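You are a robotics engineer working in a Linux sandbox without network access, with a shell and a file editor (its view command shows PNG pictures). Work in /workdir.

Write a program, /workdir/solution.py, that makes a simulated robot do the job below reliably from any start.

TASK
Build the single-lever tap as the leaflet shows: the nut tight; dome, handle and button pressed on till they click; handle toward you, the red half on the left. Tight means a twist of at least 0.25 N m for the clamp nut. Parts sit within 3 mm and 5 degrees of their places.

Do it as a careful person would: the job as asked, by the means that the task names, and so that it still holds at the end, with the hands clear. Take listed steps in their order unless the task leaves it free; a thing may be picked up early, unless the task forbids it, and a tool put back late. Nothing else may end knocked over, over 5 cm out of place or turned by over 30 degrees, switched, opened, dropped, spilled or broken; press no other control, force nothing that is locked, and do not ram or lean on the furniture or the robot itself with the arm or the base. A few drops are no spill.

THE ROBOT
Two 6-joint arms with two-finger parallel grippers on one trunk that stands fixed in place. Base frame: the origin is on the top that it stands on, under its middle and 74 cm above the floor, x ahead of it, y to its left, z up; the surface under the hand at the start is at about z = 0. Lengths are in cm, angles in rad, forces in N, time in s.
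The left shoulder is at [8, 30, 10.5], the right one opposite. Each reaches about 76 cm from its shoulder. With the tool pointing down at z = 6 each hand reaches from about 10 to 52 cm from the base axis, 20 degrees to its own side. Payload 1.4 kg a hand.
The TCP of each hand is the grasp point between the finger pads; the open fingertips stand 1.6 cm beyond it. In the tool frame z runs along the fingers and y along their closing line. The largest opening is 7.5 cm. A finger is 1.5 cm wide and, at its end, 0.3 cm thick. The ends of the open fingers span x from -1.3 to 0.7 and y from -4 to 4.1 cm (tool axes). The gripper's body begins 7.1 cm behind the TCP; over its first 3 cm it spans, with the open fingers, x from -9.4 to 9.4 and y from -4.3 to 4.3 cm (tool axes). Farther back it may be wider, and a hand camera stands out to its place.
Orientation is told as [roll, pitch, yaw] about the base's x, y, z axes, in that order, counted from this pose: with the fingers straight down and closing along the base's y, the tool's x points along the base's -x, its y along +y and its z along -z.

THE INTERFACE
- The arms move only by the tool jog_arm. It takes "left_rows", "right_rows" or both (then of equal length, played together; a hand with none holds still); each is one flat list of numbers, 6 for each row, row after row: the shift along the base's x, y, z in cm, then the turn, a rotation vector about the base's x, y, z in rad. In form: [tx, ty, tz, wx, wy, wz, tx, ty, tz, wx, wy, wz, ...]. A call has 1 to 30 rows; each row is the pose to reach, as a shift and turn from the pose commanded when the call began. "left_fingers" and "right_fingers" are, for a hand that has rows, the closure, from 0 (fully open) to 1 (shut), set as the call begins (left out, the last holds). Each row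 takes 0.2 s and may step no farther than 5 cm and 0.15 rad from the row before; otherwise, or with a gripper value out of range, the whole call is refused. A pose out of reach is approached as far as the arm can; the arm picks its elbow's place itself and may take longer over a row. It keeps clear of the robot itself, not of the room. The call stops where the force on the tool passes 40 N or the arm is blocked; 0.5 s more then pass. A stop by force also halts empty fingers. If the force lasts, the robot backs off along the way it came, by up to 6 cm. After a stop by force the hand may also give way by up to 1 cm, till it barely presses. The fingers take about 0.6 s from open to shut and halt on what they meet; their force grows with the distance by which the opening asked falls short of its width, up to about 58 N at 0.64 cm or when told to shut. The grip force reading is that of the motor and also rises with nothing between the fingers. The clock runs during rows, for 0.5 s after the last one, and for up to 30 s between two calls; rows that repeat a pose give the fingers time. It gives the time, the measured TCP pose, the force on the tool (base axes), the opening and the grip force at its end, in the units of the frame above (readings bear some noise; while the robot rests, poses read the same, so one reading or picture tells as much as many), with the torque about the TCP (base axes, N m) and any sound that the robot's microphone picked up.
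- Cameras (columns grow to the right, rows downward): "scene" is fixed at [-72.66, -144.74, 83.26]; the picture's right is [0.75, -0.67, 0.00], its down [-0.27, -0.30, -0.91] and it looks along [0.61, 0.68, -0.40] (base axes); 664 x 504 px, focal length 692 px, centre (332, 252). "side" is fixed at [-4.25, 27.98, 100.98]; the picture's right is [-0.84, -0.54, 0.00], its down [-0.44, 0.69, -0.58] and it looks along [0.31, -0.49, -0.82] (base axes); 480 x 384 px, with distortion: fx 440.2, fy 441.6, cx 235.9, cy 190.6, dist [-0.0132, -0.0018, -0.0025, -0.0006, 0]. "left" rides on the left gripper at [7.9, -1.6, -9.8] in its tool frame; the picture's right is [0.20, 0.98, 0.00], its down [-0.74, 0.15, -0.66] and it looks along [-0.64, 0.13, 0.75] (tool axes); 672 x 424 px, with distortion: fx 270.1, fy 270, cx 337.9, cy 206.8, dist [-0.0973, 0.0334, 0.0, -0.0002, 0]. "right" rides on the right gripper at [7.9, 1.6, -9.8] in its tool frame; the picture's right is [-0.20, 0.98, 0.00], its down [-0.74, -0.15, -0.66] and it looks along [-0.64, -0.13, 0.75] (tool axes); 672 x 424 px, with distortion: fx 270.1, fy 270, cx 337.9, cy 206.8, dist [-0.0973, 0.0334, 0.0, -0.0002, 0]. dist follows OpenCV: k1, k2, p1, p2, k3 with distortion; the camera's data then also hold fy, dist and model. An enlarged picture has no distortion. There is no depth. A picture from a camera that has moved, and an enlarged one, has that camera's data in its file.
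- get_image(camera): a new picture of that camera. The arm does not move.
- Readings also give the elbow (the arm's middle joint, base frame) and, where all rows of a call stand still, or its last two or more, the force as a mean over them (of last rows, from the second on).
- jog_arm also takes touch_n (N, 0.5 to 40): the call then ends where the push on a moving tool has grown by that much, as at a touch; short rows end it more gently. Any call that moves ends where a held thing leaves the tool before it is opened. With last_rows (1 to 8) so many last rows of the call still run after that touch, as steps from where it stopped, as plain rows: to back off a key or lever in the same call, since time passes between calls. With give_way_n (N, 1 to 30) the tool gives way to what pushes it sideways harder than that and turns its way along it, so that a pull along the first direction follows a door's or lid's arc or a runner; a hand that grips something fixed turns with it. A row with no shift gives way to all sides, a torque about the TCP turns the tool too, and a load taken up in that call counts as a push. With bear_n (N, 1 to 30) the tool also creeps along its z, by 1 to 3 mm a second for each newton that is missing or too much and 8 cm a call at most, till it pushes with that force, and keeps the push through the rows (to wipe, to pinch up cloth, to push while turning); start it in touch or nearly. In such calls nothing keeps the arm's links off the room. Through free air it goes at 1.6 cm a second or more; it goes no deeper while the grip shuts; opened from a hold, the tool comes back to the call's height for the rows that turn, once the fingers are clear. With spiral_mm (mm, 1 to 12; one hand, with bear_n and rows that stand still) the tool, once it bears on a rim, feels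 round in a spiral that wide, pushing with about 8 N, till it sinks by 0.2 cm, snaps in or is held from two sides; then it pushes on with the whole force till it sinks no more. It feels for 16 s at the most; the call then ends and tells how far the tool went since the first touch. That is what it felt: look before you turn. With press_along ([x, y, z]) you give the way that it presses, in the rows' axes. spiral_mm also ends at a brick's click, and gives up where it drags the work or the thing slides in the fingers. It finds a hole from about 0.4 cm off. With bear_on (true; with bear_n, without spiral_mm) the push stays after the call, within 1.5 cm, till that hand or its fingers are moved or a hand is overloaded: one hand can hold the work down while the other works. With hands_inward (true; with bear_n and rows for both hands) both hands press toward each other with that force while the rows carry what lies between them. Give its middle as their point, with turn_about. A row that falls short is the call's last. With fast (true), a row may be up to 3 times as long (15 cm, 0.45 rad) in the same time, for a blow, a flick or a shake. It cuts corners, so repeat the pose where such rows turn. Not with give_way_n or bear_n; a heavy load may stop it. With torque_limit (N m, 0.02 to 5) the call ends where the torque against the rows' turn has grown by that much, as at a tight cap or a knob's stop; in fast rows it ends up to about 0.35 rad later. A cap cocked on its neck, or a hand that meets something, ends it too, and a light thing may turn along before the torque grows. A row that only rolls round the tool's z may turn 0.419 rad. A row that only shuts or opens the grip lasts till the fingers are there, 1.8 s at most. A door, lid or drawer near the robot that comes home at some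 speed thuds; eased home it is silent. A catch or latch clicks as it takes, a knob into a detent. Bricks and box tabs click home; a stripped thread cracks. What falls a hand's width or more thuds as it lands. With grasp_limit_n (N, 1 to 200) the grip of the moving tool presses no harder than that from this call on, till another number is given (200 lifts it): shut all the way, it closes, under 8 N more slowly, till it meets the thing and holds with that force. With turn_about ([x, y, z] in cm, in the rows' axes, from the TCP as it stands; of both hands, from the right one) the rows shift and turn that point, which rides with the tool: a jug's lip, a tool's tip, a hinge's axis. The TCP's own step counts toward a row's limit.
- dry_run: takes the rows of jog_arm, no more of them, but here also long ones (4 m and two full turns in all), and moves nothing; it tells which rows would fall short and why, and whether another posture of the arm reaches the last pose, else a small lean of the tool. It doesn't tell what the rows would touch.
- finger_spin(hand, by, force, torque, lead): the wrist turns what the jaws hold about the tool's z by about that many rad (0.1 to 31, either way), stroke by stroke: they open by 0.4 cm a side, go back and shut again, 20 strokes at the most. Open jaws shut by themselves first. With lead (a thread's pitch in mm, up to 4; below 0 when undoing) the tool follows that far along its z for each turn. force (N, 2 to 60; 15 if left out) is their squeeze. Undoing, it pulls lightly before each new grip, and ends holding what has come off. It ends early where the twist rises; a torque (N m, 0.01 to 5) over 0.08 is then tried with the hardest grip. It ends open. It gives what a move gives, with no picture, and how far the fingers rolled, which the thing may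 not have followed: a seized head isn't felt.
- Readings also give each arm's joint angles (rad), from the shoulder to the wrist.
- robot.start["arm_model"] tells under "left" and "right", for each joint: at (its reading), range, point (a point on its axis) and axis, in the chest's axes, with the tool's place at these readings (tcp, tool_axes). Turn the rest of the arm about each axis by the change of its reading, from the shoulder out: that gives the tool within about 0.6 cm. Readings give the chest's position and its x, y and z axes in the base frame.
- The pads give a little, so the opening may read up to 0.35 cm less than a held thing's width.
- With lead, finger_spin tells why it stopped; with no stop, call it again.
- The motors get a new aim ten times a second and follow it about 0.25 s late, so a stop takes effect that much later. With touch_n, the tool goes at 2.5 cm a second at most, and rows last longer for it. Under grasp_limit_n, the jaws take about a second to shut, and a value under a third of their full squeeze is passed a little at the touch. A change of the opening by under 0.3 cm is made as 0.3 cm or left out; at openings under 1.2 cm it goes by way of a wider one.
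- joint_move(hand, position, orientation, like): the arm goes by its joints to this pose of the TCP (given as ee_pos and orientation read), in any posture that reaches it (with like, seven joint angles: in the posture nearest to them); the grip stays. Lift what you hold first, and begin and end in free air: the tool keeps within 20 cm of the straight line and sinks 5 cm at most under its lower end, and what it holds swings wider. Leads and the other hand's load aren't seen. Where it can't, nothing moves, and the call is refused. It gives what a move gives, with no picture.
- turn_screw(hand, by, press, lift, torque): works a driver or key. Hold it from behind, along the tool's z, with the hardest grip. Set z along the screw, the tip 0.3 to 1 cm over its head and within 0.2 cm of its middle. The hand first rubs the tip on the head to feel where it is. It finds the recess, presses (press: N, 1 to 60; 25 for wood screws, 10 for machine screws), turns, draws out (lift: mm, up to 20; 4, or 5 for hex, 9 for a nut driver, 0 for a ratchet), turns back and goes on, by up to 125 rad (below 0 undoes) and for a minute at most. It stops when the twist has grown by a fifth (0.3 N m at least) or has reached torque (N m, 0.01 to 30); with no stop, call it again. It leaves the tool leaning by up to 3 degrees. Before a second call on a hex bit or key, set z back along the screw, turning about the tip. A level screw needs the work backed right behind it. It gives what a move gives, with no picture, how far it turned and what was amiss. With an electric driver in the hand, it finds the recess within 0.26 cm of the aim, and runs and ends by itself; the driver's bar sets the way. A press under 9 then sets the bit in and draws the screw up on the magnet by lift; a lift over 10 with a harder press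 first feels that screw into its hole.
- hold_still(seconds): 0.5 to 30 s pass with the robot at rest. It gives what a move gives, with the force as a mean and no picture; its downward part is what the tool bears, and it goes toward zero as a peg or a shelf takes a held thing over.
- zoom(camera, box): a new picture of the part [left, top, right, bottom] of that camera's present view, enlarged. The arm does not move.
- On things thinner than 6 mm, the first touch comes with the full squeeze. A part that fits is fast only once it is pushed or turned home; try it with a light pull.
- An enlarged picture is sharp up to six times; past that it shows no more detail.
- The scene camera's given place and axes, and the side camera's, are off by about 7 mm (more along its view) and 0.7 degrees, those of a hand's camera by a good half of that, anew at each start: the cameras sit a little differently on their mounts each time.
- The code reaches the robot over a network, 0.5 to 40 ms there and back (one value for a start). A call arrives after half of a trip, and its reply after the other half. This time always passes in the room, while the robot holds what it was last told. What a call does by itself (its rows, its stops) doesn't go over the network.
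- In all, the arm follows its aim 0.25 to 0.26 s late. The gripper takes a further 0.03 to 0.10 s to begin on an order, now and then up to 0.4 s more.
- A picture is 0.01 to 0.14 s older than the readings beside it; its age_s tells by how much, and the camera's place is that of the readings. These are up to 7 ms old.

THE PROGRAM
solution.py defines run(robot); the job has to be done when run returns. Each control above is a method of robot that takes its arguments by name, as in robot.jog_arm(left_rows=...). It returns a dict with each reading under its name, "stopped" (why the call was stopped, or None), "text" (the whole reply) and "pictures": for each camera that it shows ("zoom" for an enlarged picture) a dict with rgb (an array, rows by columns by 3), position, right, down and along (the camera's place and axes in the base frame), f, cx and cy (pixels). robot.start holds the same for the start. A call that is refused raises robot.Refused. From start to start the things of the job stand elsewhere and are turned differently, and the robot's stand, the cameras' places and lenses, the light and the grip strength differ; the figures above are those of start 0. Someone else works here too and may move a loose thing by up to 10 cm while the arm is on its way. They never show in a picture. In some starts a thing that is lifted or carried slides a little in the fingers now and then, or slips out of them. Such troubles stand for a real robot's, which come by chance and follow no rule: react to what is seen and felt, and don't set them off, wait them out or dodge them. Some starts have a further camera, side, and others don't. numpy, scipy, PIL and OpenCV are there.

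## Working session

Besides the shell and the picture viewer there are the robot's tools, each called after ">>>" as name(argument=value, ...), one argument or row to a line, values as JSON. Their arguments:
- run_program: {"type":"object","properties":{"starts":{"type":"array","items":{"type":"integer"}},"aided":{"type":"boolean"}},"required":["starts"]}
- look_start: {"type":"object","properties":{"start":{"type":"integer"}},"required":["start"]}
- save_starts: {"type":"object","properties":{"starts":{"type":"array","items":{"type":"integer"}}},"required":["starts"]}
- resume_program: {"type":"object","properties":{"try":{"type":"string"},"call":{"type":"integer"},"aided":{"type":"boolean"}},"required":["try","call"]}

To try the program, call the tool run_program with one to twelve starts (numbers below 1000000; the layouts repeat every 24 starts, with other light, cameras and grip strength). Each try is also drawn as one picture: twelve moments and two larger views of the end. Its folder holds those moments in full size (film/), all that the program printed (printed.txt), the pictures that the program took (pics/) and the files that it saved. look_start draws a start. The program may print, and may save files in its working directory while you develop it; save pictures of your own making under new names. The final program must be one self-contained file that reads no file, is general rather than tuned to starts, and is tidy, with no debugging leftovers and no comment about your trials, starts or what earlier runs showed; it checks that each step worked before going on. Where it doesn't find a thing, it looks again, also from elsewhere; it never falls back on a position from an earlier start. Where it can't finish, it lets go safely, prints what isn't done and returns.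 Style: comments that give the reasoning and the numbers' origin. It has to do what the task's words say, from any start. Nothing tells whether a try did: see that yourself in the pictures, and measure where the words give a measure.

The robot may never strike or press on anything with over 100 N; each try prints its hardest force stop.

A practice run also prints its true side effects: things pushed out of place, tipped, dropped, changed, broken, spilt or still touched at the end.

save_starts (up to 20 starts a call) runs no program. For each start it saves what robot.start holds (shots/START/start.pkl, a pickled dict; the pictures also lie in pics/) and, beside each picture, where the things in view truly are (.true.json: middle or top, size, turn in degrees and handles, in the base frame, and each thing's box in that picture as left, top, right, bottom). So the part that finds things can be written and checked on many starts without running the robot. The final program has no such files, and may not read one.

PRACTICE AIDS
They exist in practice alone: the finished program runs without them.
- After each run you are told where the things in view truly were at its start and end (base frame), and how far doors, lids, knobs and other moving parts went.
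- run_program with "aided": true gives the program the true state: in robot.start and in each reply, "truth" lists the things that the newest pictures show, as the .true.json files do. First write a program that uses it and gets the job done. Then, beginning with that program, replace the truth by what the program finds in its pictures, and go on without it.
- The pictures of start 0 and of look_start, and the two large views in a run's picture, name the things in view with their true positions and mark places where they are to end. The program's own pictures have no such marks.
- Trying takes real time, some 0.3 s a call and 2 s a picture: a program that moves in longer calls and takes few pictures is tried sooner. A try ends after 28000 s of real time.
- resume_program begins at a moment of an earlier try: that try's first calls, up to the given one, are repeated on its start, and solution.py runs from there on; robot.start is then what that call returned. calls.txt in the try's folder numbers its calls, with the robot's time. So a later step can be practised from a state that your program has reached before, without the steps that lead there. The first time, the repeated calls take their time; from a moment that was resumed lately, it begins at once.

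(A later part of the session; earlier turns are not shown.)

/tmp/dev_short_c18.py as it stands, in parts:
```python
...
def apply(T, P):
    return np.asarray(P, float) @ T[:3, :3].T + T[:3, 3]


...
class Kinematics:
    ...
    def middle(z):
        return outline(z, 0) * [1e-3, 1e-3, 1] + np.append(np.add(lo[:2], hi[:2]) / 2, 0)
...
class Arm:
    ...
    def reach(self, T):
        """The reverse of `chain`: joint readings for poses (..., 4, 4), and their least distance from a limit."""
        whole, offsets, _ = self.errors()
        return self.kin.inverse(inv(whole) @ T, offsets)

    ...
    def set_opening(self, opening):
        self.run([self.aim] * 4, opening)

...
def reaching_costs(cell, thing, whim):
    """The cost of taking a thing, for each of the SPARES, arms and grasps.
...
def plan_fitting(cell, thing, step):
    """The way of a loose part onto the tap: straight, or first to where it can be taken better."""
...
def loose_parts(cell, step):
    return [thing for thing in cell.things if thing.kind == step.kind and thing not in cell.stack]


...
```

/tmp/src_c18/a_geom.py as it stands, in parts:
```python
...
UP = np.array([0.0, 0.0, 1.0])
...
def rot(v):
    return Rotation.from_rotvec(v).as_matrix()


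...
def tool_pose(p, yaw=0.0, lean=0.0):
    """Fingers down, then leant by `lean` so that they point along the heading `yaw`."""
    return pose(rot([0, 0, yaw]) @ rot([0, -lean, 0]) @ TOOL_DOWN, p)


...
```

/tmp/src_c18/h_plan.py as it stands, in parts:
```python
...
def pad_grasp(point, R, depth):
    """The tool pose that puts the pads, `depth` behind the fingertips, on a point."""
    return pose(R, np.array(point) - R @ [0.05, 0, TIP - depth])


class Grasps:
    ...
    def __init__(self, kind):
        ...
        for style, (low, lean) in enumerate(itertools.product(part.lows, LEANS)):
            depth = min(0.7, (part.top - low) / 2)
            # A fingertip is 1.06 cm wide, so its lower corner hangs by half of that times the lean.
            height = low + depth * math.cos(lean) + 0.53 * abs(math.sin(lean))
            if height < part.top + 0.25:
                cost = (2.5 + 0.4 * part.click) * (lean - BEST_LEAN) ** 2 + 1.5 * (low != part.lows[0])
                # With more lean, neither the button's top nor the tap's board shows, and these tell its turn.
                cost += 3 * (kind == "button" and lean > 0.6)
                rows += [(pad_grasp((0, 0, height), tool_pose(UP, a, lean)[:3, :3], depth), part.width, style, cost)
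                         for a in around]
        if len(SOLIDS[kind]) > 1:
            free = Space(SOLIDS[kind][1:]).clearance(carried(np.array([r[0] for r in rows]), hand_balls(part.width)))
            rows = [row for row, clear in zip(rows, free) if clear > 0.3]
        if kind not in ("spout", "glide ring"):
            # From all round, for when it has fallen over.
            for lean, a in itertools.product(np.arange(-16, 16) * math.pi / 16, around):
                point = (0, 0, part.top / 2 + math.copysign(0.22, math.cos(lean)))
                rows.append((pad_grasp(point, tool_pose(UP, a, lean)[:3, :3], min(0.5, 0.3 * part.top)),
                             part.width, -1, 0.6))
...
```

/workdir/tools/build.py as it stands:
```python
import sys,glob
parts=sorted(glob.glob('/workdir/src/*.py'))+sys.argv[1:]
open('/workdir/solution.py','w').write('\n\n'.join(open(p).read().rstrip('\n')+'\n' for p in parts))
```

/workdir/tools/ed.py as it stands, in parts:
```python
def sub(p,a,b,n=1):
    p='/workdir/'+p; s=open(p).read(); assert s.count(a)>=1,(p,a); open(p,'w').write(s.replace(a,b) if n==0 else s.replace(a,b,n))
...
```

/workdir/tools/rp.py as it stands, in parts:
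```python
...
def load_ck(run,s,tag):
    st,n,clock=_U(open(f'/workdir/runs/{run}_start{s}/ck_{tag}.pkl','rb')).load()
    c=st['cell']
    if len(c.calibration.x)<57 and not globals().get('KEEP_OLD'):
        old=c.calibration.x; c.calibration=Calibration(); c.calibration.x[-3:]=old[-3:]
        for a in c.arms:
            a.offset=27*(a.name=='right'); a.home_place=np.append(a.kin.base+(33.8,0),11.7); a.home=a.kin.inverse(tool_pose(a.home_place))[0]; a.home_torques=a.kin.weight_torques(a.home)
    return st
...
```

```bash
cd /workdir/runs/048_start4122; python - <<'E'
import cv2, numpy as np
ims=[cv2.imread(f'z{k}.png') for k in (0,2,3,4,5,7)]
ims=[cv2.resize(i,(672,424)) for i in ims]
cv2.imwrite('/tmp/m.png',np.vstack([np.hstack(ims[k:k+2]) for k in (0,2,4)]))
E
cd /workdir; cp /tmp/dev_short_c18.py solution.py; cat src/g_cell.py
```

```text
# ------------------------------------------------------------- the workplace
CLAMPED = spread(0.005, 0.0005)


class Thing:
    """Something on the table. T is its pose when last seen, `quality` how well that is borne out, and
    `blur` by how many cm it may be off; `rival` is set where another turn would look the same.
    It has `tumbled` if it fell or was let go tipped. `refuted` lists where a close look didn't find it,
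    and `failures` the plans to take it that came to nothing.
    """
    # Right fits in enlarged pictures score about 0.7 to 0.95, wrong ones up to 0.6.
    FOUND, SURE = 0.5, 0.68

    def __init__(self, kind):
        self.kind, self.T, self.quality, self.blur = kind, None, 0.0, math.inf
        self.rival, self.tumbled, self.refuted, self.failures = False, False, [], []

    @property
    def found(self):
        return self.quality >= self.FOUND

    @property
    def sure(self):
        return self.quality >= self.SURE


class Cell:
    """The robot and what it knows of its surroundings."""

    def __init__(self, robot):
        self.robot, self.readings = robot, robot.start
        self.calibration = Calibration()
        self.arms = [Arm(self, name) for name in ("left", "right")]
        self.things = [Thing(kind) for kind in [*SOLIDS, "glide ring"] if kind != "tap"]
        self.leaflet = next(thing for thing in self.things if thing.kind == "leaflet")
        # Till the work begins, things lie as they were laid out; later they may have fallen over.
        self.tap_found, self.disturbed = False, False
        self.walls, self.clicks, self.chance = [], 0, np.random.default_rng(0)
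        self.steps = [Step(*row) for row in STEPS]
        self.stack = {}  # the parts that are on the tap, with their poses in its axes

    def call(self, name, **arguments):
        try:
            reply = getattr(self.robot, name)(**arguments)
        except self.robot.Refused as refusal:
            raise Setback(f"{name} was refused: {refusal}") from None
        if "left_ee_pos" in reply:
            self.readings = reply
        heard = [line for line in reply["text"].splitlines() if line.startswith("heard")]
        self.clicks += any("snap" in line or "click" in line for line in heard)
        return reply

    @property
    def tap(self):
        return self.calibration.tap_pose()

    def other(self, arm):
        return self.arms[arm is self.arms[0]]

    def step_for(self, kind):
        return next(step for step in self.steps if step.kind == kind)

    def pose_of(self, thing):
        return self.tap @ self.stack[thing] if thing in self.stack else thing.T

    def loose(self, but=None):
        taken = [but, *(arm.held for arm in self.arms), *self.stack]
        return [thing for thing in self.things if thing.T is not None and thing not in taken]

    def standing(self, but=None):
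        """(kind, pose) of all that stands on the table."""
        fitted = [(thing.kind, self.tap @ T) for thing, T in self.stack.items() if thing is not but]
        return [("tap", self.tap)] * self.tap_found + fitted + [(thing.kind, thing.T) for thing in self.loose(but)]

    def space(self, arm=None, but=None, other_at=None):
        """What an arm must keep clear of, the other arm included: where it is, or at the angles `other_at`."""
        solids = [s for kind, T in self.standing(but) for s in solids_at(kind, T)] + self.walls
        # Each arm stands on a plate.
        solids += [cuboid((-4.5, -10.5, 0), (4.5, 10.5, 2.2), flat_pose(*a.kin.base)) for a in self.arms]
        rods = list(MAST)
        if arm:
            other = self.other(arm)
            q = other.read_angles() if other_at is None else other_at
            rods += arm_rods(other, q)
            solids += [cuboid((-10.5, -7.5, -10), (2.5, 7.5, 2.6), other.true_pose(q)), capsule(*plate_zone(other.kin))]
        return Space(solids + [capsule(a, b, r + 1.5) for a, b, r in rods])

    def tap_shapes(self, but=None):
        """The tap as far as it is built: one shape for all that is round its axis or fixed, and the
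        (shape, pose) of tube, stem and lever, which may swivel and so tell nothing of its place."""
        parts = [(pieces_of(thing.kind, 48), T) for thing, T in self.stack.items() if thing is not but]
        return (Shape(*pieces_of("tap", 48), *(moved(pieces[0], T) for pieces, T in parts)),
                [(Shape(*pieces[1:]), self.tap @ T) for pieces, T in parts if pieces[1:]])

    # ---- measuring with a hand's camera
    def doubt(self, arm, T, freedom, on_tap=False):
        """Covariance of where a thing at T may seem to be: the arm's errors and its own freedom."""
        J = self.calibration.sensitivity(arm, T, on_tap)
        return J @ self.calibration.P @ J.T + freedom

    def learn(self, arm, view, fit, freedom, on_tap=False):
        """Corrects the calibration by the fit of a standing thing; gives its pose in the new frame."""
        in_camera, tap = inv(view.T) @ fit.T, self.tap
        J = self.calibration.sensitivity(arm, fit.prior, on_tap)
        self.calibration.update(J, J @ self.calibration.P @ J.T + freedom, gap(fit.T, fit.prior), fit.covariance)
        # Loose things were placed by pictures that held the tap too, so they keep their places beside it.
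        for thing in self.loose():
            thing.T = self.tap @ inv(tap) @ thing.T
        view.T = arm.true_pose() @ arm.mount
        return view.T @ in_camera

    def measure_tap(self, arm, view, but=None):
        shape, others = self.tap_shapes(but)
        others += [(shape_of(arm.held.kind), arm.held_pose)] if arm.held else []
        others += [(shape_of(but.kind), self.tap @ self.stack[but])] if but else []
        fit = search(view, shape, [self.tap], self.doubt(arm, self.tap, CLAMPED, True), others)
        if fit.score > 0.5 and fit.count >= 40 and fit.surprise < 40:
            self.learn(arm, view, fit, CLAMPED, True)

    def measure_held(self, arm, view, others=()):
        """Fits the held part, which the (shape, pose) `others` may partly hide; tells whether it shows.

        Between the pads it can shift, turn about their closing line, and roll about its axis or its
        tube. If it no longer fits well where it was, it is looked for five times as far, and then swung
        round. Each fit starts from how the part was gripped, or lay after its last slide, so that the
        small errors of the fits can't add up.
        """
        tool, kind = arm.true_pose(), arm.held.kind
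        T = tool @ arm.as_gripped
        to_world = np.kron(np.eye(2), tool[:3, :3])
        to_world[:3, 3:] = np.cross(tool[:3, :3].T, T[:3, 3] - apply(tool, (0, 0, 1))).T
        by_tube = kind == "spout" and arm.held_width < 3
        roll = to_world[:, 3:] @ arm.as_gripped[:3, :3] @ (TUBE_AXES[:, 0] if by_tube else UP)

        def fit_within(scale, pivots, rolls):
            in_tool = np.diag(np.array([0.15 * scale, 0.03, 0.15 * scale, 0.01, 0.035 * scale, 0.01]) ** 2)
            rolled = 0.02 + 0.01 * scale + max(rolls) / 2
            covariance = to_world @ in_tool @ to_world.T + spread(0.02, 0.003) + np.outer(roll, roll) * rolled ** 2
            poses = [nudged(T, to_world[:, 4] * a + roll * b) for a in pivots for b in rolls]
            if kind in LEVERED and arm.held_width > 3 and scale == 1:
                return search_by_hub(view, kind, T, covariance)
            return search(view, shape_of(kind), poses, covariance, others, keep=2 + scale // 2)
        fit = near = fit_within(1, [0], [0])
        if fit.score < min(0.75, arm.held_score - 0.08):
            # Only a tube or a lever shows a roll well enough to be followed far.
            rolls = np.arange(-2, 3) * 0.08 if kind in LEVERED else [0]
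            fit = fit.or_better(fit_within(5, np.arange(-4, 5) * 0.09, rolls))
        if fit.score < 0.55:
            fit = fit.or_better(fit_within(5, np.arange(-15, 16) * 0.09, [0]))
        if fit.score < 0.5 or fit.count < 40:
            return False
        ray = unit(fit.T[:3, 3] - view.eye)
        if kind.endswith("ring") and abs(ray @ fit.T[:3, 2]) < 0.12:
            # Seen edge on, with its ends behind the fingers, a ring looks the same at any distance.
            fit.T = shifted(fit.T, ray * (ray @ gap(T, fit.T)[:3]))
        arm.in_hand, arm.held_score = inv(tool) @ fit.T, fit.score
        if fit is not near or fit.surprise > 8:
            arm.as_gripped = arm.in_hand
        return True


# ------------------------------------------------------------ ways for an arm
def room(arm, q, balls, space):
    """The least gap between the arm at joint angles (..., 6) and anything else."""
    T, points = arm.chain(q)
    every = np.concatenate([carried(T, balls), link_balls(points)], -2)
    # The table's height is known better than the place of any thing, hence the 0.25 cm.
    table = (every[..., 2] - every[..., 3]).min(-1) + 0.25
    return np.minimum(np.minimum(space.clearance(every), table), own_clearance(arm.kin, q, balls))


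def arm_balls(arm):
    balls = hand_balls(arm.opening)
    return balls if arm.held is None else np.concatenate([balls, part_balls(arm.held.kind, arm.in_hand)])


def tucked(arm, heading):
    """Joint angles with the hand drawn in high over the arm's foot; the heading counts toward the other arm."""
    q = arm.kin.inverse(tool_pose((arm.kin.base[0] + 17, arm.kin.base[1], 21.5), 0, 0.35))[0]
    return np.r_[heading, q[1:]]


def path_through(arm, corners, pace):
    """Joint angles along a broken line, `pace` cm apart as measured at the tool and the wrist."""
    fine = np.concatenate([np.linspace(a, b, 12, endpoint=False) for a, b in zip(corners, corners[1:])]
                          + [[corners[-1]]])
    T, points = arm.kin.chain(fine)
    steps = np.maximum.reduce([np.linalg.norm(np.diff(T[:, :3, 3], axis=0), axis=1),
                               np.linalg.norm(np.diff(points[:, 3], axis=0), axis=1),
                               25 * np.abs(np.diff(fine, axis=0)).max(1)])
    way = np.r_[0, np.cumsum(steps + 1e-9)]
    at = way[-1] * eased(math.ceil(way[-1] / pace) + 3)
    return np.stack([np.interp(at, way, fine[:, j]) for j in range(6)], 1), way[-1]


def find_way(arm, goal):
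    """Corners of a way in joint space to the angles `goal`: straight, or over raised and drawn-in postures."""
    start, space, balls = arm.read_angles(), arm.cell.space(arm), arm_balls(arm)
    ends = room(arm, np.array([start, goal]), balls, space)

    def via(q, rise, draw):
        q = q - rise * np.eye(6)[1]
        return np.clip(q + draw * (np.r_[tucked(arm, q[0])[:5], q[5]] - q), *(arm.kin.limits + (0.06, -0.06)).T)

    def cost(corners):
        path, length = path_through(arm, corners, 2.0)
        gaps = room(arm, path, balls, space)
        if gaps.min() < min(0.6, ends.min() - 0.05):
            return math.inf
        # The soft arm trails and cuts corners by up to 2 cm, so narrower places count against a way.
        return length + 6 * (np.maximum(3.0 - gaps, 0) ** 2).sum()

    ways = [[start, goal]] + [[start, via(start, rise, draw), via(goal, rise, draw), goal]
                              for rise in (0.1, 0.22, 0.4, 0.65) for draw in (0, 0.5, 1)]
    ways += [[start, via(start, rise, 0), via(start, rise, 1), via(goal, rise, 1), via(goal, rise, 0), goal]
             for rise in (0.15, 0.4)]
    costs = [cost(way) for way in ways]
    chance = arm.cell.chance
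    while min(costs) == math.inf and len(ways) < 400:
        middle = [via(q + chance.normal(0, 0.25, 6), *chance.uniform(0, (0.7, 1))) for q in (start, goal)]
        ways.append([start, *middle, goal])
        costs.append(cost(ways[-1]))
    if min(costs) == math.inf:
        raise Setback("no free way for the arm")
    return ways[int(np.argmin(costs))]


def travel(arm, goal, opening=None):
    """Moves through free air to a true tool pose, or to joint angles."""
    goal = arm.angles(goal) if np.ndim(goal) == 2 else goal
    for _ in range(3):
        corners = [arm.aim, *find_way(arm, goal)[1:]]
        # 3.2 cm a row is 16 cm a second.
        if arm.run(path_through(arm, corners, 3.2)[0], opening) or np.abs(arm.read_angles() - goal).max() < 0.1:
            return
    raise Setback("the arm doesn't get to its place")


def parked(arm):
    """Joint angles with an arm drawn in and turned away from the middle, as far as there is room."""
    candidates = np.array([tucked(arm, a) for a in (-1.1, -0.8, -0.5, -0.2, -1.4, 0, 0.3, 0.6)])
    return candidates[np.minimum(room(arm, candidates, hand_balls(FULL_OPENING), arm.cell.space()), 4).argmax()]


def park(arm):
    goal = parked(arm)
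    if np.abs(goal - arm.read_angles()).max() > 0.1:
        travel(arm, goal)
```

View /tmp/m.png

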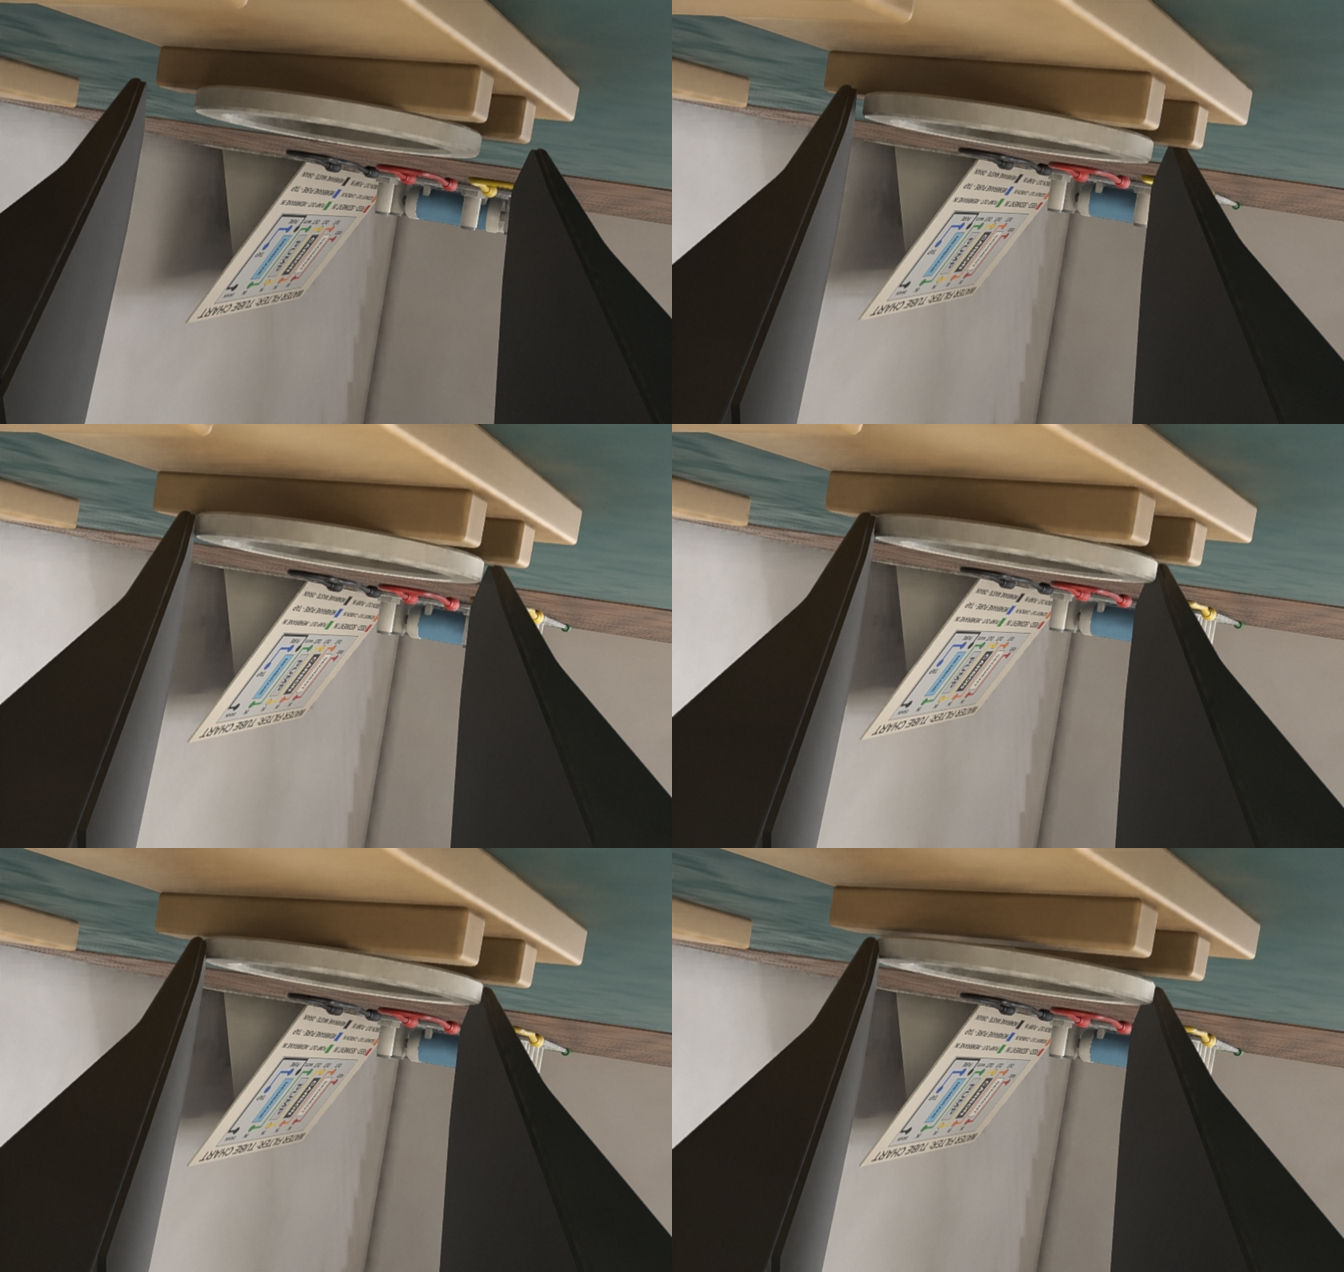

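```bash
cd /workdir; cat > solution.py <<'E'
import numpy as np, cv2
def run(robot):
    first=None
    def look(tag,r):
        nonlocal first
        z = robot.zoom(camera='left', box=[280, 130, 400, 206]); p=z['pictures']['zoom']
        g=cv2.cvtColor(p['rgb'],cv2.COLOR_RGB2GRAY).astype(np.float32)
        if first is None: first=g
        (dx,dy),_=cv2.phaseCorrelate(first,g,cv2.createHanningWindow(g.shape[::-1],cv2.CV_32F))
        print(tag,r['clock'],r['left_ee_pos'],r['left_joint angles'] if 'left_joint angles' in r else '', 'cam',np.round(p['position'],2),'shift cm %.2f %.2f'%(dx/p['f']*11,dy/p['f']*11))
    look('start',robot.start)
    for k in range(5): look('hold',robot.hold_still(seconds=0.5))
    for k in range(5): look('jog',robot.jog_arm(left_rows=[0]*6*3))
    for k in range(3): look('hold2',robot.hold_still(seconds=2.3))
E
```

```text
(no output)
```

>>> resume_program(
  try="046_start4122",
  call=215,
)

```text
start 4122: the program ran to its end; ended at 396 s after 27 calls; force stops 0; side effects: none; picture: runs/049_start4122/film.png
truly, at the start (base frame, cm): base ring middle [43.5, -16.3, 0.6], turned -155.0 degrees; glide ring middle [71.4, 8.9, 1.8], turned -81.0 degrees; tap spout middle [42.8, 5.3, 2.6], turned -66.0 degrees; glide ring middle [62.6, 7.5, 1.8], turned -81.0 degrees; tap cartridge middle [29.5, -5.0, 3.0], turned -20.0 degrees; clamp nut middle [33.9, -17.8, 1.3], turned 102.0 degrees; dome cover middle [23.7, 5.5, 1.8], turned -140.0 degrees; tap handle middle [22.9, -18.3, 1.7], turned 158.0 degrees; red and blue button middle [18.2, 16.0, 0.5], turned -83.0 degrees; single-lever tap leaflet middle [46.1, -36.1, 13.3], turned 180.0 degrees; ribbed board middle [67.0, 8.2, 0.8], turned -171.0 degrees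; peg board middle [74.5, -14.0, 2.9], turned -180.0 degrees
truly, at the end (base frame, cm): base ring middle [44.5, -7.0, 2.3], turned -67.0 degrees; glide ring middle [71.5, 8.9, 1.8], turned -81.0 degrees; tap spout middle [44.4, 0.6, 7.7], turned -180.0 degrees; glide ring middle [44.5, -7.0, 3.1], turned -55.0 degrees; tap cartridge middle [29.5, -5.0, 3.0], turned -20.0 degrees; clamp nut middle [33.9, -17.8, 1.3], turned 102.0 degrees; dome cover middle [23.7, 5.5, 1.8], turned -140.0 degrees; tap handle middle [22.9, -18.3, 1.7], turned 158.0 degrees; red and blue button middle [18.2, 16.0, 0.5], turned -83.0 degrees; ribbed board middle [67.0, 8.2, 0.8], turned -171.0 degrees; peg board middle [74.5, -14.0, 2.9], turned -180.0 degrees; single-lever tap leaflet middle [46.1, -36.1, 13.3], turned 180.0 degrees
start 376.9 [70.64, 9.0, 3.97] [0.284, 1.143, 0.0, 0.66, 0.403, 1.41, -0.161] cam [58.93 13.82  3.31] shift cm 0.00 0.00
hold 377.9 [70.64, 9.0, 3.97] [0.284, 1.143, 0.0, 0.66, 0.403, 1.41, -0.161] cam [58.93 13.82  3.32] shift cm 0.00 -0.00
hold 379.0 [70.64, 9.0, 3.98] [0.284, 1.143, 0.0, 0.66, 0.403, 1.41, -0.161] cam [58.93 13.82  3.32] shift cm 0.00 -0.00
hold 380.0 [70.64, 9.0, 3.98] [0.284, 1.143, 0.0, 0.66, 0.403, 1.41, -0.161] cam [58.93 13.82  3.32] shift cm 0.00 -0.01
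hold 381.0 [70.64, 9.0, 3.99] [0.284, 1.143, 0.0, 0.658, 0.403, 1.41, -0.161] cam [58.93 13.82  3.32] shift cm 0.00 -0.01
hold 382.1 [70.65, 9.0, 3.99] [0.284, 1.143, 0.0, 0.658, 0.403, 1.41, -0.161] cam [58.94 13.81  3.33] shift cm 0.01 -0.01
jog 383.2 [70.65, 8.99, 3.99] [0.284, 1.143, 0.0, 0.658, 0.403, 1.41, -0.161] cam [58.94 13.81  3.33] shift cm 0.01 -0.01
jog 384.3 [70.65, 8.99, 4.0] [0.284, 1.143, 0.0, 0.658, 0.403, 1.41, -0.161] cam [58.94 13.81  3.33] shift cm 0.01 -0.01
jog 385.5 [70.65, 8.99, 4.0] [0.284, 1.143, 0.0, 0.658, 0.403, 1.41, -0.161] cam [58.94 13.81  3.33] shift cm 0.01 -0.01
jog 386.6 [70.65, 8.99, 4.01] [0.284, 1.143, 0.0, 0.658, 0.403, 1.41, -0.161] cam [58.94 13.81  3.34] shift cm 0.01 -0.02
jog 387.7 [70.65, 8.99, 4.01] [0.284, 1.143, 0.0, 0.658, 0.403, 1.41, -0.161] cam [58.95 13.81  3.34] shift cm 0.01 -0.02
hold2 390.6 [70.66, 8.99, 4.02] [0.284, 1.143, 0.0, 0.658, 0.403, 1.41, -0.161] cam [58.95 13.81  3.34] shift cm 0.01 -0.02
hold2 393.4 [70.67, 9.0, 4.03] [0.284, 1.143, 0.0, 0.658, 0.403, 1.41, -0.161] cam [58.95 13.81  3.35] shift cm 0.01 -0.02
hold2 396.2 [70.68, 9.0, 4.03] [0.284, 1.143, 0.0, 0.658, 0.403, 1.41, -0.161] cam [58.96 13.81  3.35] shift cm 0.01 -0.02
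```

```bash
cd /workdir; cp /tmp/dev_short_c18.py solution.py; cd runs/048_start4122; python - <<'E'
import cv2, numpy as np
ims=[cv2.cvtColor(cv2.resize(cv2.imread(f'z{k}.png'),(672,424)),cv2.COLOR_BGR2GRAY).astype(np.float32) for k in range(8)]
t=ims[0][20:140,500:640]
u=ims[0][170:300,220:370]
for k,i in enumerate(ims):
    r=cv2.matchTemplate(i,t,cv2.TM_CCOEFF_NORMED); _,m,_,p=cv2.minMaxLoc(r)
    r=cv2.matchTemplate(i,u,cv2.TM_CCOEFF_NORMED); _,m2,_,p2=cv2.minMaxLoc(r)
    print(k,p[0]-500,p[1]-20,round(m,2),'far',p2[0]-220,p2[1]-170)
E
cd /workdir; grep -h "gripped True" runs/04[45]_start*/out.txt | awk '{w=$5; n=split($0,a,"["); split(a[4],b," "); split(a[3],q," "); print w, q[2], b[3]}' | python -c "
import sys,numpy as np
A=np.array([[float(x.strip(']')) for x in l.split()] for l in sys.stdin])
for lo,hi in ((-1,.3),(.3,.6),(.6,.8),(.8,1),(1,2)):
    s=A[(A[:,1]>=lo)&(A[:,1]<hi)]; print(lo,hi,len(s),s[:,2].mean().round(2),s[:,2].std().round(2),s[:,2].min(),s[:,2].max())
"; grep -n "gripped" exp/full.py | head
```

```text
0 0 0 1.0 far 0 0
1 6 -20 0.95 far 1 -6
2 0 5 0.99 far 1 -3
3 -1 0 0.95 far 2 -5
4 -2 -2 0.9 far 2 -7
5 0 -4 0.91 far 2 -5
6 1 -4 0.9 far 2 -7
7 2 -11 0.91 far 2 -5
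17:logged('grip',lambda r,cell,plan: say('gripped',r,plan.arm.opening,plan.arm.reading('grasp_force'),plan.arm.read_angles(),g6(gap(inv(plan.arm.in_hand),plan.grasp)) if r else ''))grep: runs/04[45]_start*/out.txt: No such file or directory
Traceback (most recent call last):
  File "<string>", line 5, in <module>
    s=A[(A[:,1]>=lo)&(A[:,1]<hi)]; print(lo,hi,len(s),s[:,2].mean().round(2),s[:,2].std().round(2),s[:,2].min(),s[:,2].max())
         ~^^^^^
IndexError: too many indices for array: array is 1-dimensional, but 2 were indexed
```

```bash
cd /workdir; grep -h "gripped True" runs/0[34]*_start*/out.txt | python -c "
import sys,re,numpy as np
A=[]
for l in sys.stdin:
    g=re.findall(r'\[([^\]]*)\]',l); q=[float(x) for x in g[1].split()]; d=[float(x) for x in g[2].split()]
    A.append([float(l.split()[4]),q[1],*d[:3]])
A=np.array(A)
for lo,hi in ((-1,.3),(.3,.6),(.6,.8),(.8,1),(1,2)):
    s=A[(A[:,1]>=lo)&(A[:,1]<hi)]; print(lo,hi,len(s),s[:,2:].mean(0).round(2),s[:,2:].std(0).round(2),s[:,4].min(),s[:,4].max())
"; grep -n -i "grip" NOTES* notes* 2>/dev/null | head -20; cat src/l_fit.py
```

```text
-1 0.3 469 [-0.  0.  0.] [0.05 0.03 0.05] -0.18 0.21
0.3 0.6 217 [ 0.   -0.    0.01] [0.05 0.04 0.06] -0.16 0.23
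0.6 0.8 128 [-0.    0.01  0.01] [0.05 0.04 0.09] -0.33 0.32
0.8 1 36 [ 0.   -0.01  0.04] [0.06 0.05 0.11] -0.13 0.39
1 2 13 [-0.01 -0.01  0.15] [0.05 0.03 0.12] 0.03 0.4
NOTES.md:12:- nut: wrist_torque z reading clean (free .03-.13); rises 2.3 Nm/rad cmd; grip slips at 1.0 Nm, no crack.
# ------------------------------------------------------------ work on the tap
class Fitting:
    """Leads a held part along the tap's axis. Heights are those of its underside over the table."""

    def __init__(self, cell, step, plan):
        self.cell, self.step, self.arm, self.target = cell, step, plan.arm, plan.target
        self.clicks, self.unseen, self.aside = cell.clicks, 0, np.zeros(3)

    def goal(self, z, turn=0.0):
        return self.cell.tap @ flat_pose(0, 0, z - self.target[2, 3], turn) @ shifted(self.target, self.aside)

    def tool_at(self, z, turn=0.0):
        return self.goal(z, turn) @ inv(self.arm.in_hand)

    @property
    def height(self):
        return self.arm.held_pose[2, 3]

    def cost_at(self, tool, opening):
        return pose_cost(self.arm, [tool], hand_balls(opening), self.cell.space(self.arm))

    def see(self):
        """One picture shows both the part and the tap, so the arm's errors drop out between them."""
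        rise, radius = (0.3, 5.3) if self.step.kind == "spout" else (-0.5, 4.5)
        view = self.arm.look(self.cell.tap[:3, 3] + (self.height + rise) * UP, radius)
        tap = self.cell.tap_shapes()[0], self.cell.tap
        self.unseen = 0 if self.cell.measure_held(self.arm, view, [tap]) else self.unseen + 1
        if self.unseen == 2:
            raise Setback(f"the {self.step.kind} doesn't show between the fingers")
        self.cell.measure_tap(self.arm, view)

    def play(self, heights, forces=0.0, turns=0.0, tremor=0.8):
        """Plays rows of heights, downward forces and turns; gives the height at which the part ends."""
        commands = [self.arm.angles(self.tool_at(z, turn), force)
                    for z, force, turn in np.broadcast(heights, forces, turns)]
        self.arm.tremble(commands + commands[-1:] * 2, tremor, 4)
        return self.height

    def align(self, z, tolerance):
        """Brings the part onto the axis at a height. The fits have 0.8 to 1 mm of play."""
        for _ in range(5):
            off = gap(self.arm.held_pose, self.goal(z))
            if norm(off[:2]) < tolerance and abs(off[2]) < 0.2 and norm(off[3:5]) < 0.012 and abs(off[5]) < 0.02:
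                return
            self.arm.steady(self.tool_at(z))
            self.arm.take_up_load()
            self.see()

    def approach(self):
        """Carries the part over the tap, as high as the arm can, till the camera has shown where it is."""
        top, entry = stack_top(self.cell), self.step.part.entry
        for above in (4, 3, 2.2, 1.5):
            if self.arm.reach(self.tool_at(top + above))[1] > 0.04:
                break
        travel(self.arm, self.tool_at(top + above))
        look_in_hand(self.cell, self.arm)
        # The board's edges in a wider picture tell how the tap is turned.
        self.cell.measure_tap(self.arm, self.arm.look(self.cell.tap[:3, 3] + (self.height - top / 2) * UP, 10))
        self.arm.steady(self.tool_at(top + 1.5))
        self.arm.take_up_load()
        self.see()
        way = np.array([self.tool_at(z) for z in (max(self.step.seat, LOWEST), entry)])
        if not np.isfinite(self.cost_at(way, self.arm.held_width + 0.8)).all():
            raise Setback(f"the {self.step.kind} has slid too far in the fingers")
        if top > entry + 0.1:
            self.align(top + 0.5, 0.15)

    def slide_on(self, edge):
        """Feels the part over an edge with 4 N and leads it down; where it hangs, it is aligned anew.

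        A picture tells least about distance, so later tries are a little nearer to the camera or farther.
        """
        halt = self.step.halt
        to_camera = unit((inv(self.cell.tap) @ self.arm.true_pose() @ self.arm.mount)[:3, 3] * (1, 1, 0))
        for miss in (0, 0, 0.18, -0.18, 0, 0.33, -0.33):
            self.aside = miss * to_camera
            self.align(edge + 0.4, 0.07)
            # From so far off it could be pushed past the tap, which would feel like sliding on.
            if norm(gap(self.arm.held_pose, self.goal(edge))[:2]) > 0.6:
                raise Setback(f"the {self.step.kind} can't be brought onto the tap's axis")
            z = self.play(np.r_[np.linspace(self.height, edge - 0.1, 5), [edge - 0.1] * 6],
                          np.r_[[0] * 5, 1, 2, 3, 4, 4, 4])
            while halt + 0.1 < z < edge - 0.35:
                # A stretch of 1.5 cm can't press harder than about 10 N.
                edge, z = z, self.play(np.linspace(z, max(z - 1.5, halt), 5))
            # The joints' friction may leave the hand 0.3 cm over its aim.
            if z < halt + 0.35:
                return
            self.see()
            edge = self.height
        raise Setback(f"the {self.step.kind} doesn't slide on")

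    def press(self):
        """Pushes harder till the click is heard. Without one, a pull of 5 N tells whether the part holds."""
        step = self.step
        try:
            # The arm stops by itself at 40 N.
            for force in np.linspace(0.6 * step.part.click, min(1.3 * step.part.click + 10, 36), 5):
                self.play([step.halt] * 3, force, tremor=0.5)
                if self.cell.clicks > self.clicks:
                    break
            pressed = self.play(step.seat, np.linspace(force, 0, 4), tremor=0.5)
        finally:
            step.secured = self.cell.clicks > self.clicks
        if not step.secured:
            step.secured = self.play(step.seat, [-2, -5, -5, -5], tremor=0.5) < pressed + 0.45
            self.play(step.seat, [0, 3, 3, 0], tremor=0.5)

    def stroke(self, z, turn, end, twists):
        """Turns the nut clockwise till `end` or till it is tight; gives where it ended, and whether tight.

        The joints' friction shows in the twist, so only what it has beyond its usual value counts.
        Tight is then 0.45 N m, well over the 0.25 asked for, or a lasting 0.3 where the pads slip.
        """
        beyond = [0.0] * 3
        while turn > end:
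            # Near the end the twist grows by 2.3 N m a radian.
            start, turn = turn, max(turn - (0.24 if beyond[-1] < 0.18 else 0.07), end)
            self.play(z, 4.0, [(start + turn) / 2, turn], tremor=0)
            twists.append(self.arm.reading("wrist_torque")[2])
            beyond.append(twists[-1] - np.clip(np.median(twists), 0, 0.3))
            if min(beyond[-2:]) > 0.45 or np.median(beyond[-4:]) > 0.3:
                return turn, True
            if norm(gap(self.arm.held_pose, self.goal(z))[:2]) > 0.6:
                # Slipping pads walk off the nut sideways, so they need a new grip.
                return turn, sorted(beyond[-6:])[-2] > 0.3
        return turn, False

    def tighten(self):
        """Screws the nut down stroke by stroke. It is tight when two grips in a row find it so."""
        step, arm = self.step, self.arm
        z, wide = (step.seat + step.halt) / 2, step.part.width + LETTING_GO
        turns = np.arange(-11, 12) * 0.2
        barred = turns[self.cost_at(np.array([self.tool_at(z, turn) for turn in turns]), wide) > 2]
        end, start = barred[barred < -0.5].max(initial=-2.2) + 0.2, barred[barred > 0.5].min(initial=2.2) - 0.2
        turn, twists, was_tight, turned = 0.0, [], False, 0.0
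        # The thread takes three turns, and its start may be up to one turn away.
        while turned < 6 * 2 * math.pi:
            before = turn
            turn, tight = self.stroke(z, turn, end, twists)
            self.play(z, 0.0, [turn], tremor=0)
            if tight and was_tight:
                step.secured = True
                return
            was_tight, turned = tight, turned + before - turn
            arm.set_opening(wide)
            back = min(start, max(end + 1.2, 0.4)) if tight else start
            self.play(z, 0.0, np.linspace(turn, back, int(abs(back - turn) / 0.12) + 3), tremor=0.6)
            turn = back
            arm.set_opening(0)
            if abs(arm.opening - arm.held_width) > 0.4:
                raise Setback("the fingers didn't shut on the nut")
        raise Setback("the nut doesn't get tight")

    def finish(self):
        """Brings home a part that has slid on, and lets go of it."""
        step = self.step
        if step.kind == "nut":
            self.tighten()
        elif step.part.click:
            self.press()
        elif step.halt <= step.seat:
            self.play(step.halt, [2, 4, 6, 6, 6, 3, 0])
        let_go(self.cell, self.arm, step.home(yaw_of(self.target)))

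    def swivel(self):
        turn = wrap(yaw_of(inv(self.goal(self.height)) @ self.arm.held_pose))
        self.play(self.height, 0.0, np.r_[np.linspace(turn, 0, int(abs(turn) / 0.05) + 2), [0] * 4])
        let_go(self.cell, self.arm, self.target)
```

```bash
cd /workdir; cp -r src /tmp/src_c19; python - <<'E'
import sys
sys.path.insert(0,'tools')
from ed import *
sub('src/h_plan.py','''                rows += [(pad_grasp((0, 0, height), tool_pose(UP, a, lean)[:3, :3], depth), part.width, style, cost)
                         for a in around]
''','''                # A thin ring meets only the pads' lower corners, which a lean draws back from its middle.
                ahead = 0.35 * math.sin(lean) * (kind == "glide ring")
                # From 0.85 rad on the camera sees a ring edge on, and can't lead it onto the tap.
                blind = kind.endswith("ring") and lean > 0.85
                rows += [(pad_grasp(rot(a * UP) @ (ahead, 0, height), tool_pose(UP, a, lean)[:3, :3], depth),
                          part.width, -1 if blind else style, cost) for a in around]
''')
sub('src/k_handle.py','''    arm.set_opening(0)
    # The pads give by up to 0.35 cm.
''','''    if thing.kind == "glide ring":
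        # A sudden pinch could shoot the light ring off, so the fingers first meet it with about 15 N.
        arm.set_opening(plan.width - 0.3)
    arm.set_opening(0)
    # The pads give by up to 0.35 cm.
''')
E
grep -n "def tool_pose" -A8 src/a_geom.py; sed -n 1,40p tools/replay.py; cat exp/short.py; cat src/m_steps.py
```

```text
77:def tool_pose(p, yaw=0.0, lean=0.0):
78-    """Fingers down, then leant by `lean` so that they point along the heading `yaw`."""
79-    return pose(rot([0, 0, yaw]) @ rot([0, -lean, 0]) @ TOOL_DOWN, p)
80-
81-
82-def blend(A, B, t):
83-    return nudged(A, t * gap(B, A))
84-
85-
"""views of a run with the calibration of a checkpoint"""
import sys; sys.path.insert(0,'/workdir/tools')
from bundle import *
def nominal(arm):
    s=arm.side
    axes = np.array([[0.203 * s, 0.979, 0], [-0.738, 0.153 * s, -0.657], [-0.643, 0.133 * s, 0.754]])
    return pose(Rotation.from_matrix(axes.T).as_matrix(), (7.9, -1.63 * s, -9.77))
def stage(cell,arm,whole,pic,opening=7.5):
    """sets the readings from the whole picture `whole` (same posture) and makes arm.look give `pic`"""
    T=View(load_pic(whole)).T@inv(nominal(arm)); r=dict(cell.readings)
    r[arm.name+'_ee_pos']=T[:3,3]; r[arm.name+'_orientation']=Rotation.from_matrix(T[:3,:3]@TOOL_DOWN.T).as_euler('xyz'); r[arm.name+'_opening']=opening
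    cell.readings=r; p=load_pic(pic)
    cell.call=lambda name,**k: dict(pictures={'zoom':p,arm.name:p},text='')
_persist2=persist
def persist(cell,step,action):
    return _persist2(cell,step,action) if _S['p']<4 else False
_approach=Fitting.approach; _S['inj']=0
def _miss(self):
    cell,arm,step=self.cell,self.arm,self.step
    k=cell.steps.index(step)
    if START%24==18 or _S['inj'] or k!=(3 if START%3 else 1): return _approach(self)
    _S['inj']=1; say('INJECT',k)
    thing=arm.held; put_down(cell,arm); cell.stack[thing]=step.home()
    self.slide_on=lambda e: None; self.finish=lambda: None
Fitting.approach=_miss
# ------------------------------------------------------------------ the steps
def lose(thing, T):
    """Notes that a part has fallen from the pose T, and has to be searched for."""
    thing.T = flat_pose(T[0, 3], T[1, 3], 0, yaw_of(T)) @ SET_DOWN[thing.kind][0]
    thing.quality, thing.blur, thing.tumbled = 0.0, 5.0, True


def recover(cell):
    """Empties the hands after a setback, and notes where the part has got to."""
    for arm in cell.arms:
        if arm.held is None:
            continue
        thing, T = arm.held, arm.held_pose
        on_tap, lost = inv(cell.tap) @ T, arm.opening < max(arm.held_width - 0.8, 0.25)
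        # No loose part lies within the tap's board.
        over_tap = norm(on_tap[:2, 3]) < 5
        if lost:
            arm.load = 0.0
            arm.take_up_load()
        if over_tap and on_tap[2, 3] < PARTS[thing.kind].entry - 0.3:
            arm.line(arm.true_pose())
            let_go(cell, arm, flat_pose(0, 0, on_tap[2, 3], yaw_of(on_tap)))
        elif lost:
            arm.held = None
            lose(thing, T)
            if over_tap:
                cell.stack[thing] = flat_pose(0, 0, PARTS[thing.kind].entry, yaw_of(on_tap))
            arm.line(shifted(arm.true_pose(), 2 * UP))
        else:
            if over_tap:
                arm.line(shifted(arm.true_pose(), max(stack_top(cell) + 1.5 - T[2, 3], 0) * UP))
            look_in_hand(cell, arm)
            put_down(cell, arm)


def look_at_tap(cell, step, guesses=()):
    """Measures a part on the tap with the hand that is nearer, from up to three places."""
    place = cell.tap[:2, 3]
    arm = min(cell.arms, key=lambda a: norm(a.true_pose()[:2, 3] - place) + norm(a.kin.base - place))
    for attempt in range(3):
        if (go_to_view(cell, arm, step.thing, arm.read_angles(), 2.0 * attempt + step.whim)
                and inspect(cell, arm, step.thing, guesses)):
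            return True
    return False


def sits_home(cell, step):
    """Looks whether a part is down and level. The task allows 3 mm and 5 degrees."""
    thing = step.thing
    yaw = yaw_of(cell.stack[thing])
    guesses = [shifted(step.home(yaw), rise * UP) for rise in np.arange(0, step.part.entry - step.seat + 0.5, 0.7)]
    if not look_at_tap(cell, step, guesses):
        lose(thing, cell.tap @ cell.stack.pop(thing))
        raise Setback(f"the {step.kind} didn't get onto the tap")
    T = cell.stack[thing]
    if T[2, 3] > step.seat + 0.27 or tilt_of(inv(step.home(yaw_of(T))) @ T) > 0.08:
        return False
    cell.stack[thing], thing.quality = step.home(yaw_of(T)), 1.0
    return True


def swivel(cell, step, yaw):
    plan = take(cell, lambda: plan_on_tap(cell, step, step.home(yaw), swivel=True), step.whim)
    Fitting(cell, step, plan).swivel()


def straighten(cell, spout):
    """Looks whether the spout points to the front, and swivels it there if not.

    The task allows 5 degrees. The aim is 2, which leaves room for the picture's errors, or 4 after many tries.
    """
    if not look_at_tap(cell, spout):
        raise Setback("the spout doesn't show on the tap")
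    yaw = yaw_of(cell.stack[spout.thing])
    cell.stack[spout.thing] = spout.home(yaw)
    straight = abs(yaw) < math.radians(min(2 + spout.whim, 4))
    if not straight:
        swivel(cell, spout, 0.0)
        spout.whim += 0.25
    return straight


def loose_parts(cell, step):
    return [thing for thing in cell.things if thing.kind == step.kind and thing not in cell.stack]


def best_plan(cell, step):
    """The cheapest way onto the tap for any part of the step's kind; looks for one if none is known."""
    things = loose_parts(cell, step)
    if not any(thing.found for thing in things):
        survey(cell, [min(things, key=lambda thing: thing.T is None)], 24)
    plans = [plan_fitting(cell, thing, step) for thing in things if thing.found]
    if not plans:
        # A close look may have been wrong as well, so the next search is free to come back to its place.
        for thing in things:
            thing.refuted.clear()
        raise Setback(f"the {step.kind} isn't to be found")
    return min(plans, key=lambda plan: plan.cost)


def uncover(cell, step, spout):
    """Lays the loose spout elsewhere if it lies over a part, or may hide one that two searches haven't found."""
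    covered = [under_spout(cell, thing) for thing in loose_parts(cell, step) if thing.found]
    if all(covered) and (covered or step.whim >= 1):
        arm = take(cell, lambda: best_plan(cell, spout), step.whim).arm
        lift(cell, arm)
        put_down(cell, arm)


def make_room(cell, step, spout):
    """Swivels the fitted spout aside where it makes a part hard to get at."""
    plan, now, gains = best_plan(cell, step), cell.stack[spout.thing], {}
    for yaw in (0.0, -0.45, 0.45, -0.9, 0.9):
        if plan.cost > 4.5 and plan_on_tap(cell, spout, spout.home(yaw), swivel=True).cost < math.inf:
            cell.stack[spout.thing] = spout.home(yaw)
            gains[yaw] = min(plan.cost, 50) - plan_fitting(cell, plan.thing, step).cost - abs(yaw)
            cell.stack[spout.thing] = now
    if max(gains.values(), default=0) > 1.5:
        swivel(cell, spout, max(gains, key=gains.get))


def advance(cell, step):
    """Brings a step one move nearer to its end; tells whether it is done."""
    # The button should be in line with both the tap and the handle, so it takes half of the handle's error.
    yaw = yaw_of(cell.stack[cell.step_for("handle").thing]) / 2 if step.kind == "button" else 0.0
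    if step.thing in cell.stack:
        if sits_home(cell, step) and step.secured:
            return True
        if step.thing in cell.stack:
            target = step.home(yaw if step.part.keyed else yaw_of(cell.stack[step.thing]))
            plan = take(cell, lambda: plan_on_tap(cell, step, target, swivel=False), step.whim)
            fitting = Fitting(cell, step, plan)
            if fitting.height > step.halt + 0.25:
                fitting.slide_on(fitting.height)
            fitting.finish()
        return False
    spout = cell.step_for("spout")
    if spout.thing in cell.stack:
        make_room(cell, step, spout)
    elif step is not spout:
        uncover(cell, step, spout)
    plan = take(cell, lambda: best_plan(cell, step), step.whim)
    step.thing = plan.thing
    lift(cell, plan.arm)
    if plan.target is None:
        put_down(cell, plan.arm)
        step.whim += 0.2
    else:
        plan.target = flat_pose(0, 0, 0, yaw) @ plan.target
        fitting = Fitting(cell, step, plan)
        fitting.approach()
        fitting.slide_on(step.part.entry)
        fitting.finish()
    return False


def persist(cell, step, action):
    """Repeats an action till it reports success, and mends what goes wrong on the way."""
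    step.whim = 0.0
    for _ in range(16):
        try:
            recover(cell)
            if action(cell, step):
                return True
        except Setback as setback:
            print(f"{step.kind}: {setback}")
            step.whim += 0.5
            if step.whim > 4:
                break
    return False
```

```bash
cd /workdir; cat > /tmp/t1.py <<'E'
import sys; sys.path.insert(0,'/workdir/tools')
from replay import *
import time
for S in (4026,4050,4074,4098,4122,4146):
    cell=load_ck('046',S,'p4')['cell']; step=cell.steps[3]
    t=time.time(); thing=loose_parts(cell,step)[0]
    plan=plan_fitting(cell,thing,step); T=thing.T@plan.grasp
    taking=reaching_costs(cell,thing,0); g=grasps_of('glide ring')
    idx=np.argsort(taking.min((0,1)))[:4]
    def desc(k):
        A=thing.T@g.G[k]; low=(apply(g.G[k],(0.6,0,1.6))[2])
        return 'lean %.2f head %.0f low %.2f c %.1f'%(math.acos(-A[2,2]),math.degrees(math.atan2(A[1,2],A[0,2])),low,taking.min((0,1))[k])
    k=[i for i in range(len(g.G)) if np.allclose(g.G[i],plan.grasp)][0]
    print(S,'cost %.1f'%plan.cost,'direct' if plan.target is not None else 'VIA',desc(k),'margin %.2f'%plan.arm.reach(T)[1],'%.1fs'%(time.time()-t))
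    for i in idx: print('     ',desc(i))
E
python /tmp/t1.py
```

```text
4026 cost 16.4 VIA lean 0.91 head -29 low 0.00 c 5.7 margin 0.09 4.2s
      lean 0.95 head -29 low 0.00 c 5.1
      lean 0.91 head -29 low 0.00 c 5.7
      lean 0.91 head -14 low 0.00 c 6.7
      lean 0.48 head 1 low 0.15 c inf
4050 cost 16.0 VIA lean 0.91 head -28 low 0.00 c 5.4 margin 0.07 3.9s
      lean 0.95 head -28 low 0.00 c 4.7
      lean 0.91 head -28 low 0.00 c 5.4
      lean 0.91 head -13 low 0.00 c 6.7
      lean 0.95 head -28 low -0.32 c 10.8
4074 cost 16.2 VIA lean 0.91 head -16 low 0.00 c 5.5 margin 0.12 3.9s
      lean 0.95 head -31 low 0.00 c 5.2
      lean 0.91 head -16 low 0.00 c 5.5
      lean 0.48 head -1 low 0.15 c inf
      lean 0.48 head 14 low 0.15 c inf
4098 cost 16.9 VIA lean 0.91 head -14 low 0.00 c 6.2 margin 0.10 3.9s
      lean 0.95 head -29 low 0.00 c 5.2
      lean 0.91 head -14 low 0.00 c 6.2
      lean 0.48 head 1 low 0.15 c inf
      lean 0.48 head 16 low 0.15 c inf
4122 cost 14.5 VIA lean 0.91 head -29 low 0.00 c 3.8 margin 0.07 3.9s
      lean 0.95 head -29 low 0.00 c 3.1
      lean 0.91 head -29 low 0.00 c 3.8
      lean 0.95 head -29 low -0.32 c 10.8
      lean 0.48 head 1 low 0.15 c inf
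4146 cost 16.8 VIA lean 0.95 head -29 low 0.00 c 4.8 margin 0.22 3.9s
      lean 0.95 head -29 low 0.00 c 4.8
      lean 0.91 head -14 low 0.00 c 6.8
      lean 0.95 head -29 low -0.32 c 10.8
      lean 0.48 head 1 low 0.15 c inf
```

```bash
cd /workdir; head -3 exp/short.py > exp/short2.py; python tools/build.py exp/dev.py exp/full.py exp/short2.py; for f in runs/0[34]*_start*/out.txt; do s=${f#*start}; s=${s%%/*}; grep -h "GRIP glide ring" $f | awk -v l=$((s%24)) '{for(i=1;i<=NF;i++) if($i=="lean") print l, $(i+1)}'; done | sort -k2,2nr | awk '$2>=0.6' | sort -n | uniq -c | tr '\n' ';'
```

```text
      3 3 0.60;      2 5 0.72;      1 7 0.72;      3 7 0.82;      4 12 0.60;      2 16 0.60;      4 18 0.60;      4 18 0.72;      5 18 0.82;      2 18 0.91;      8 18 0.95;      2 23 0.60;
```

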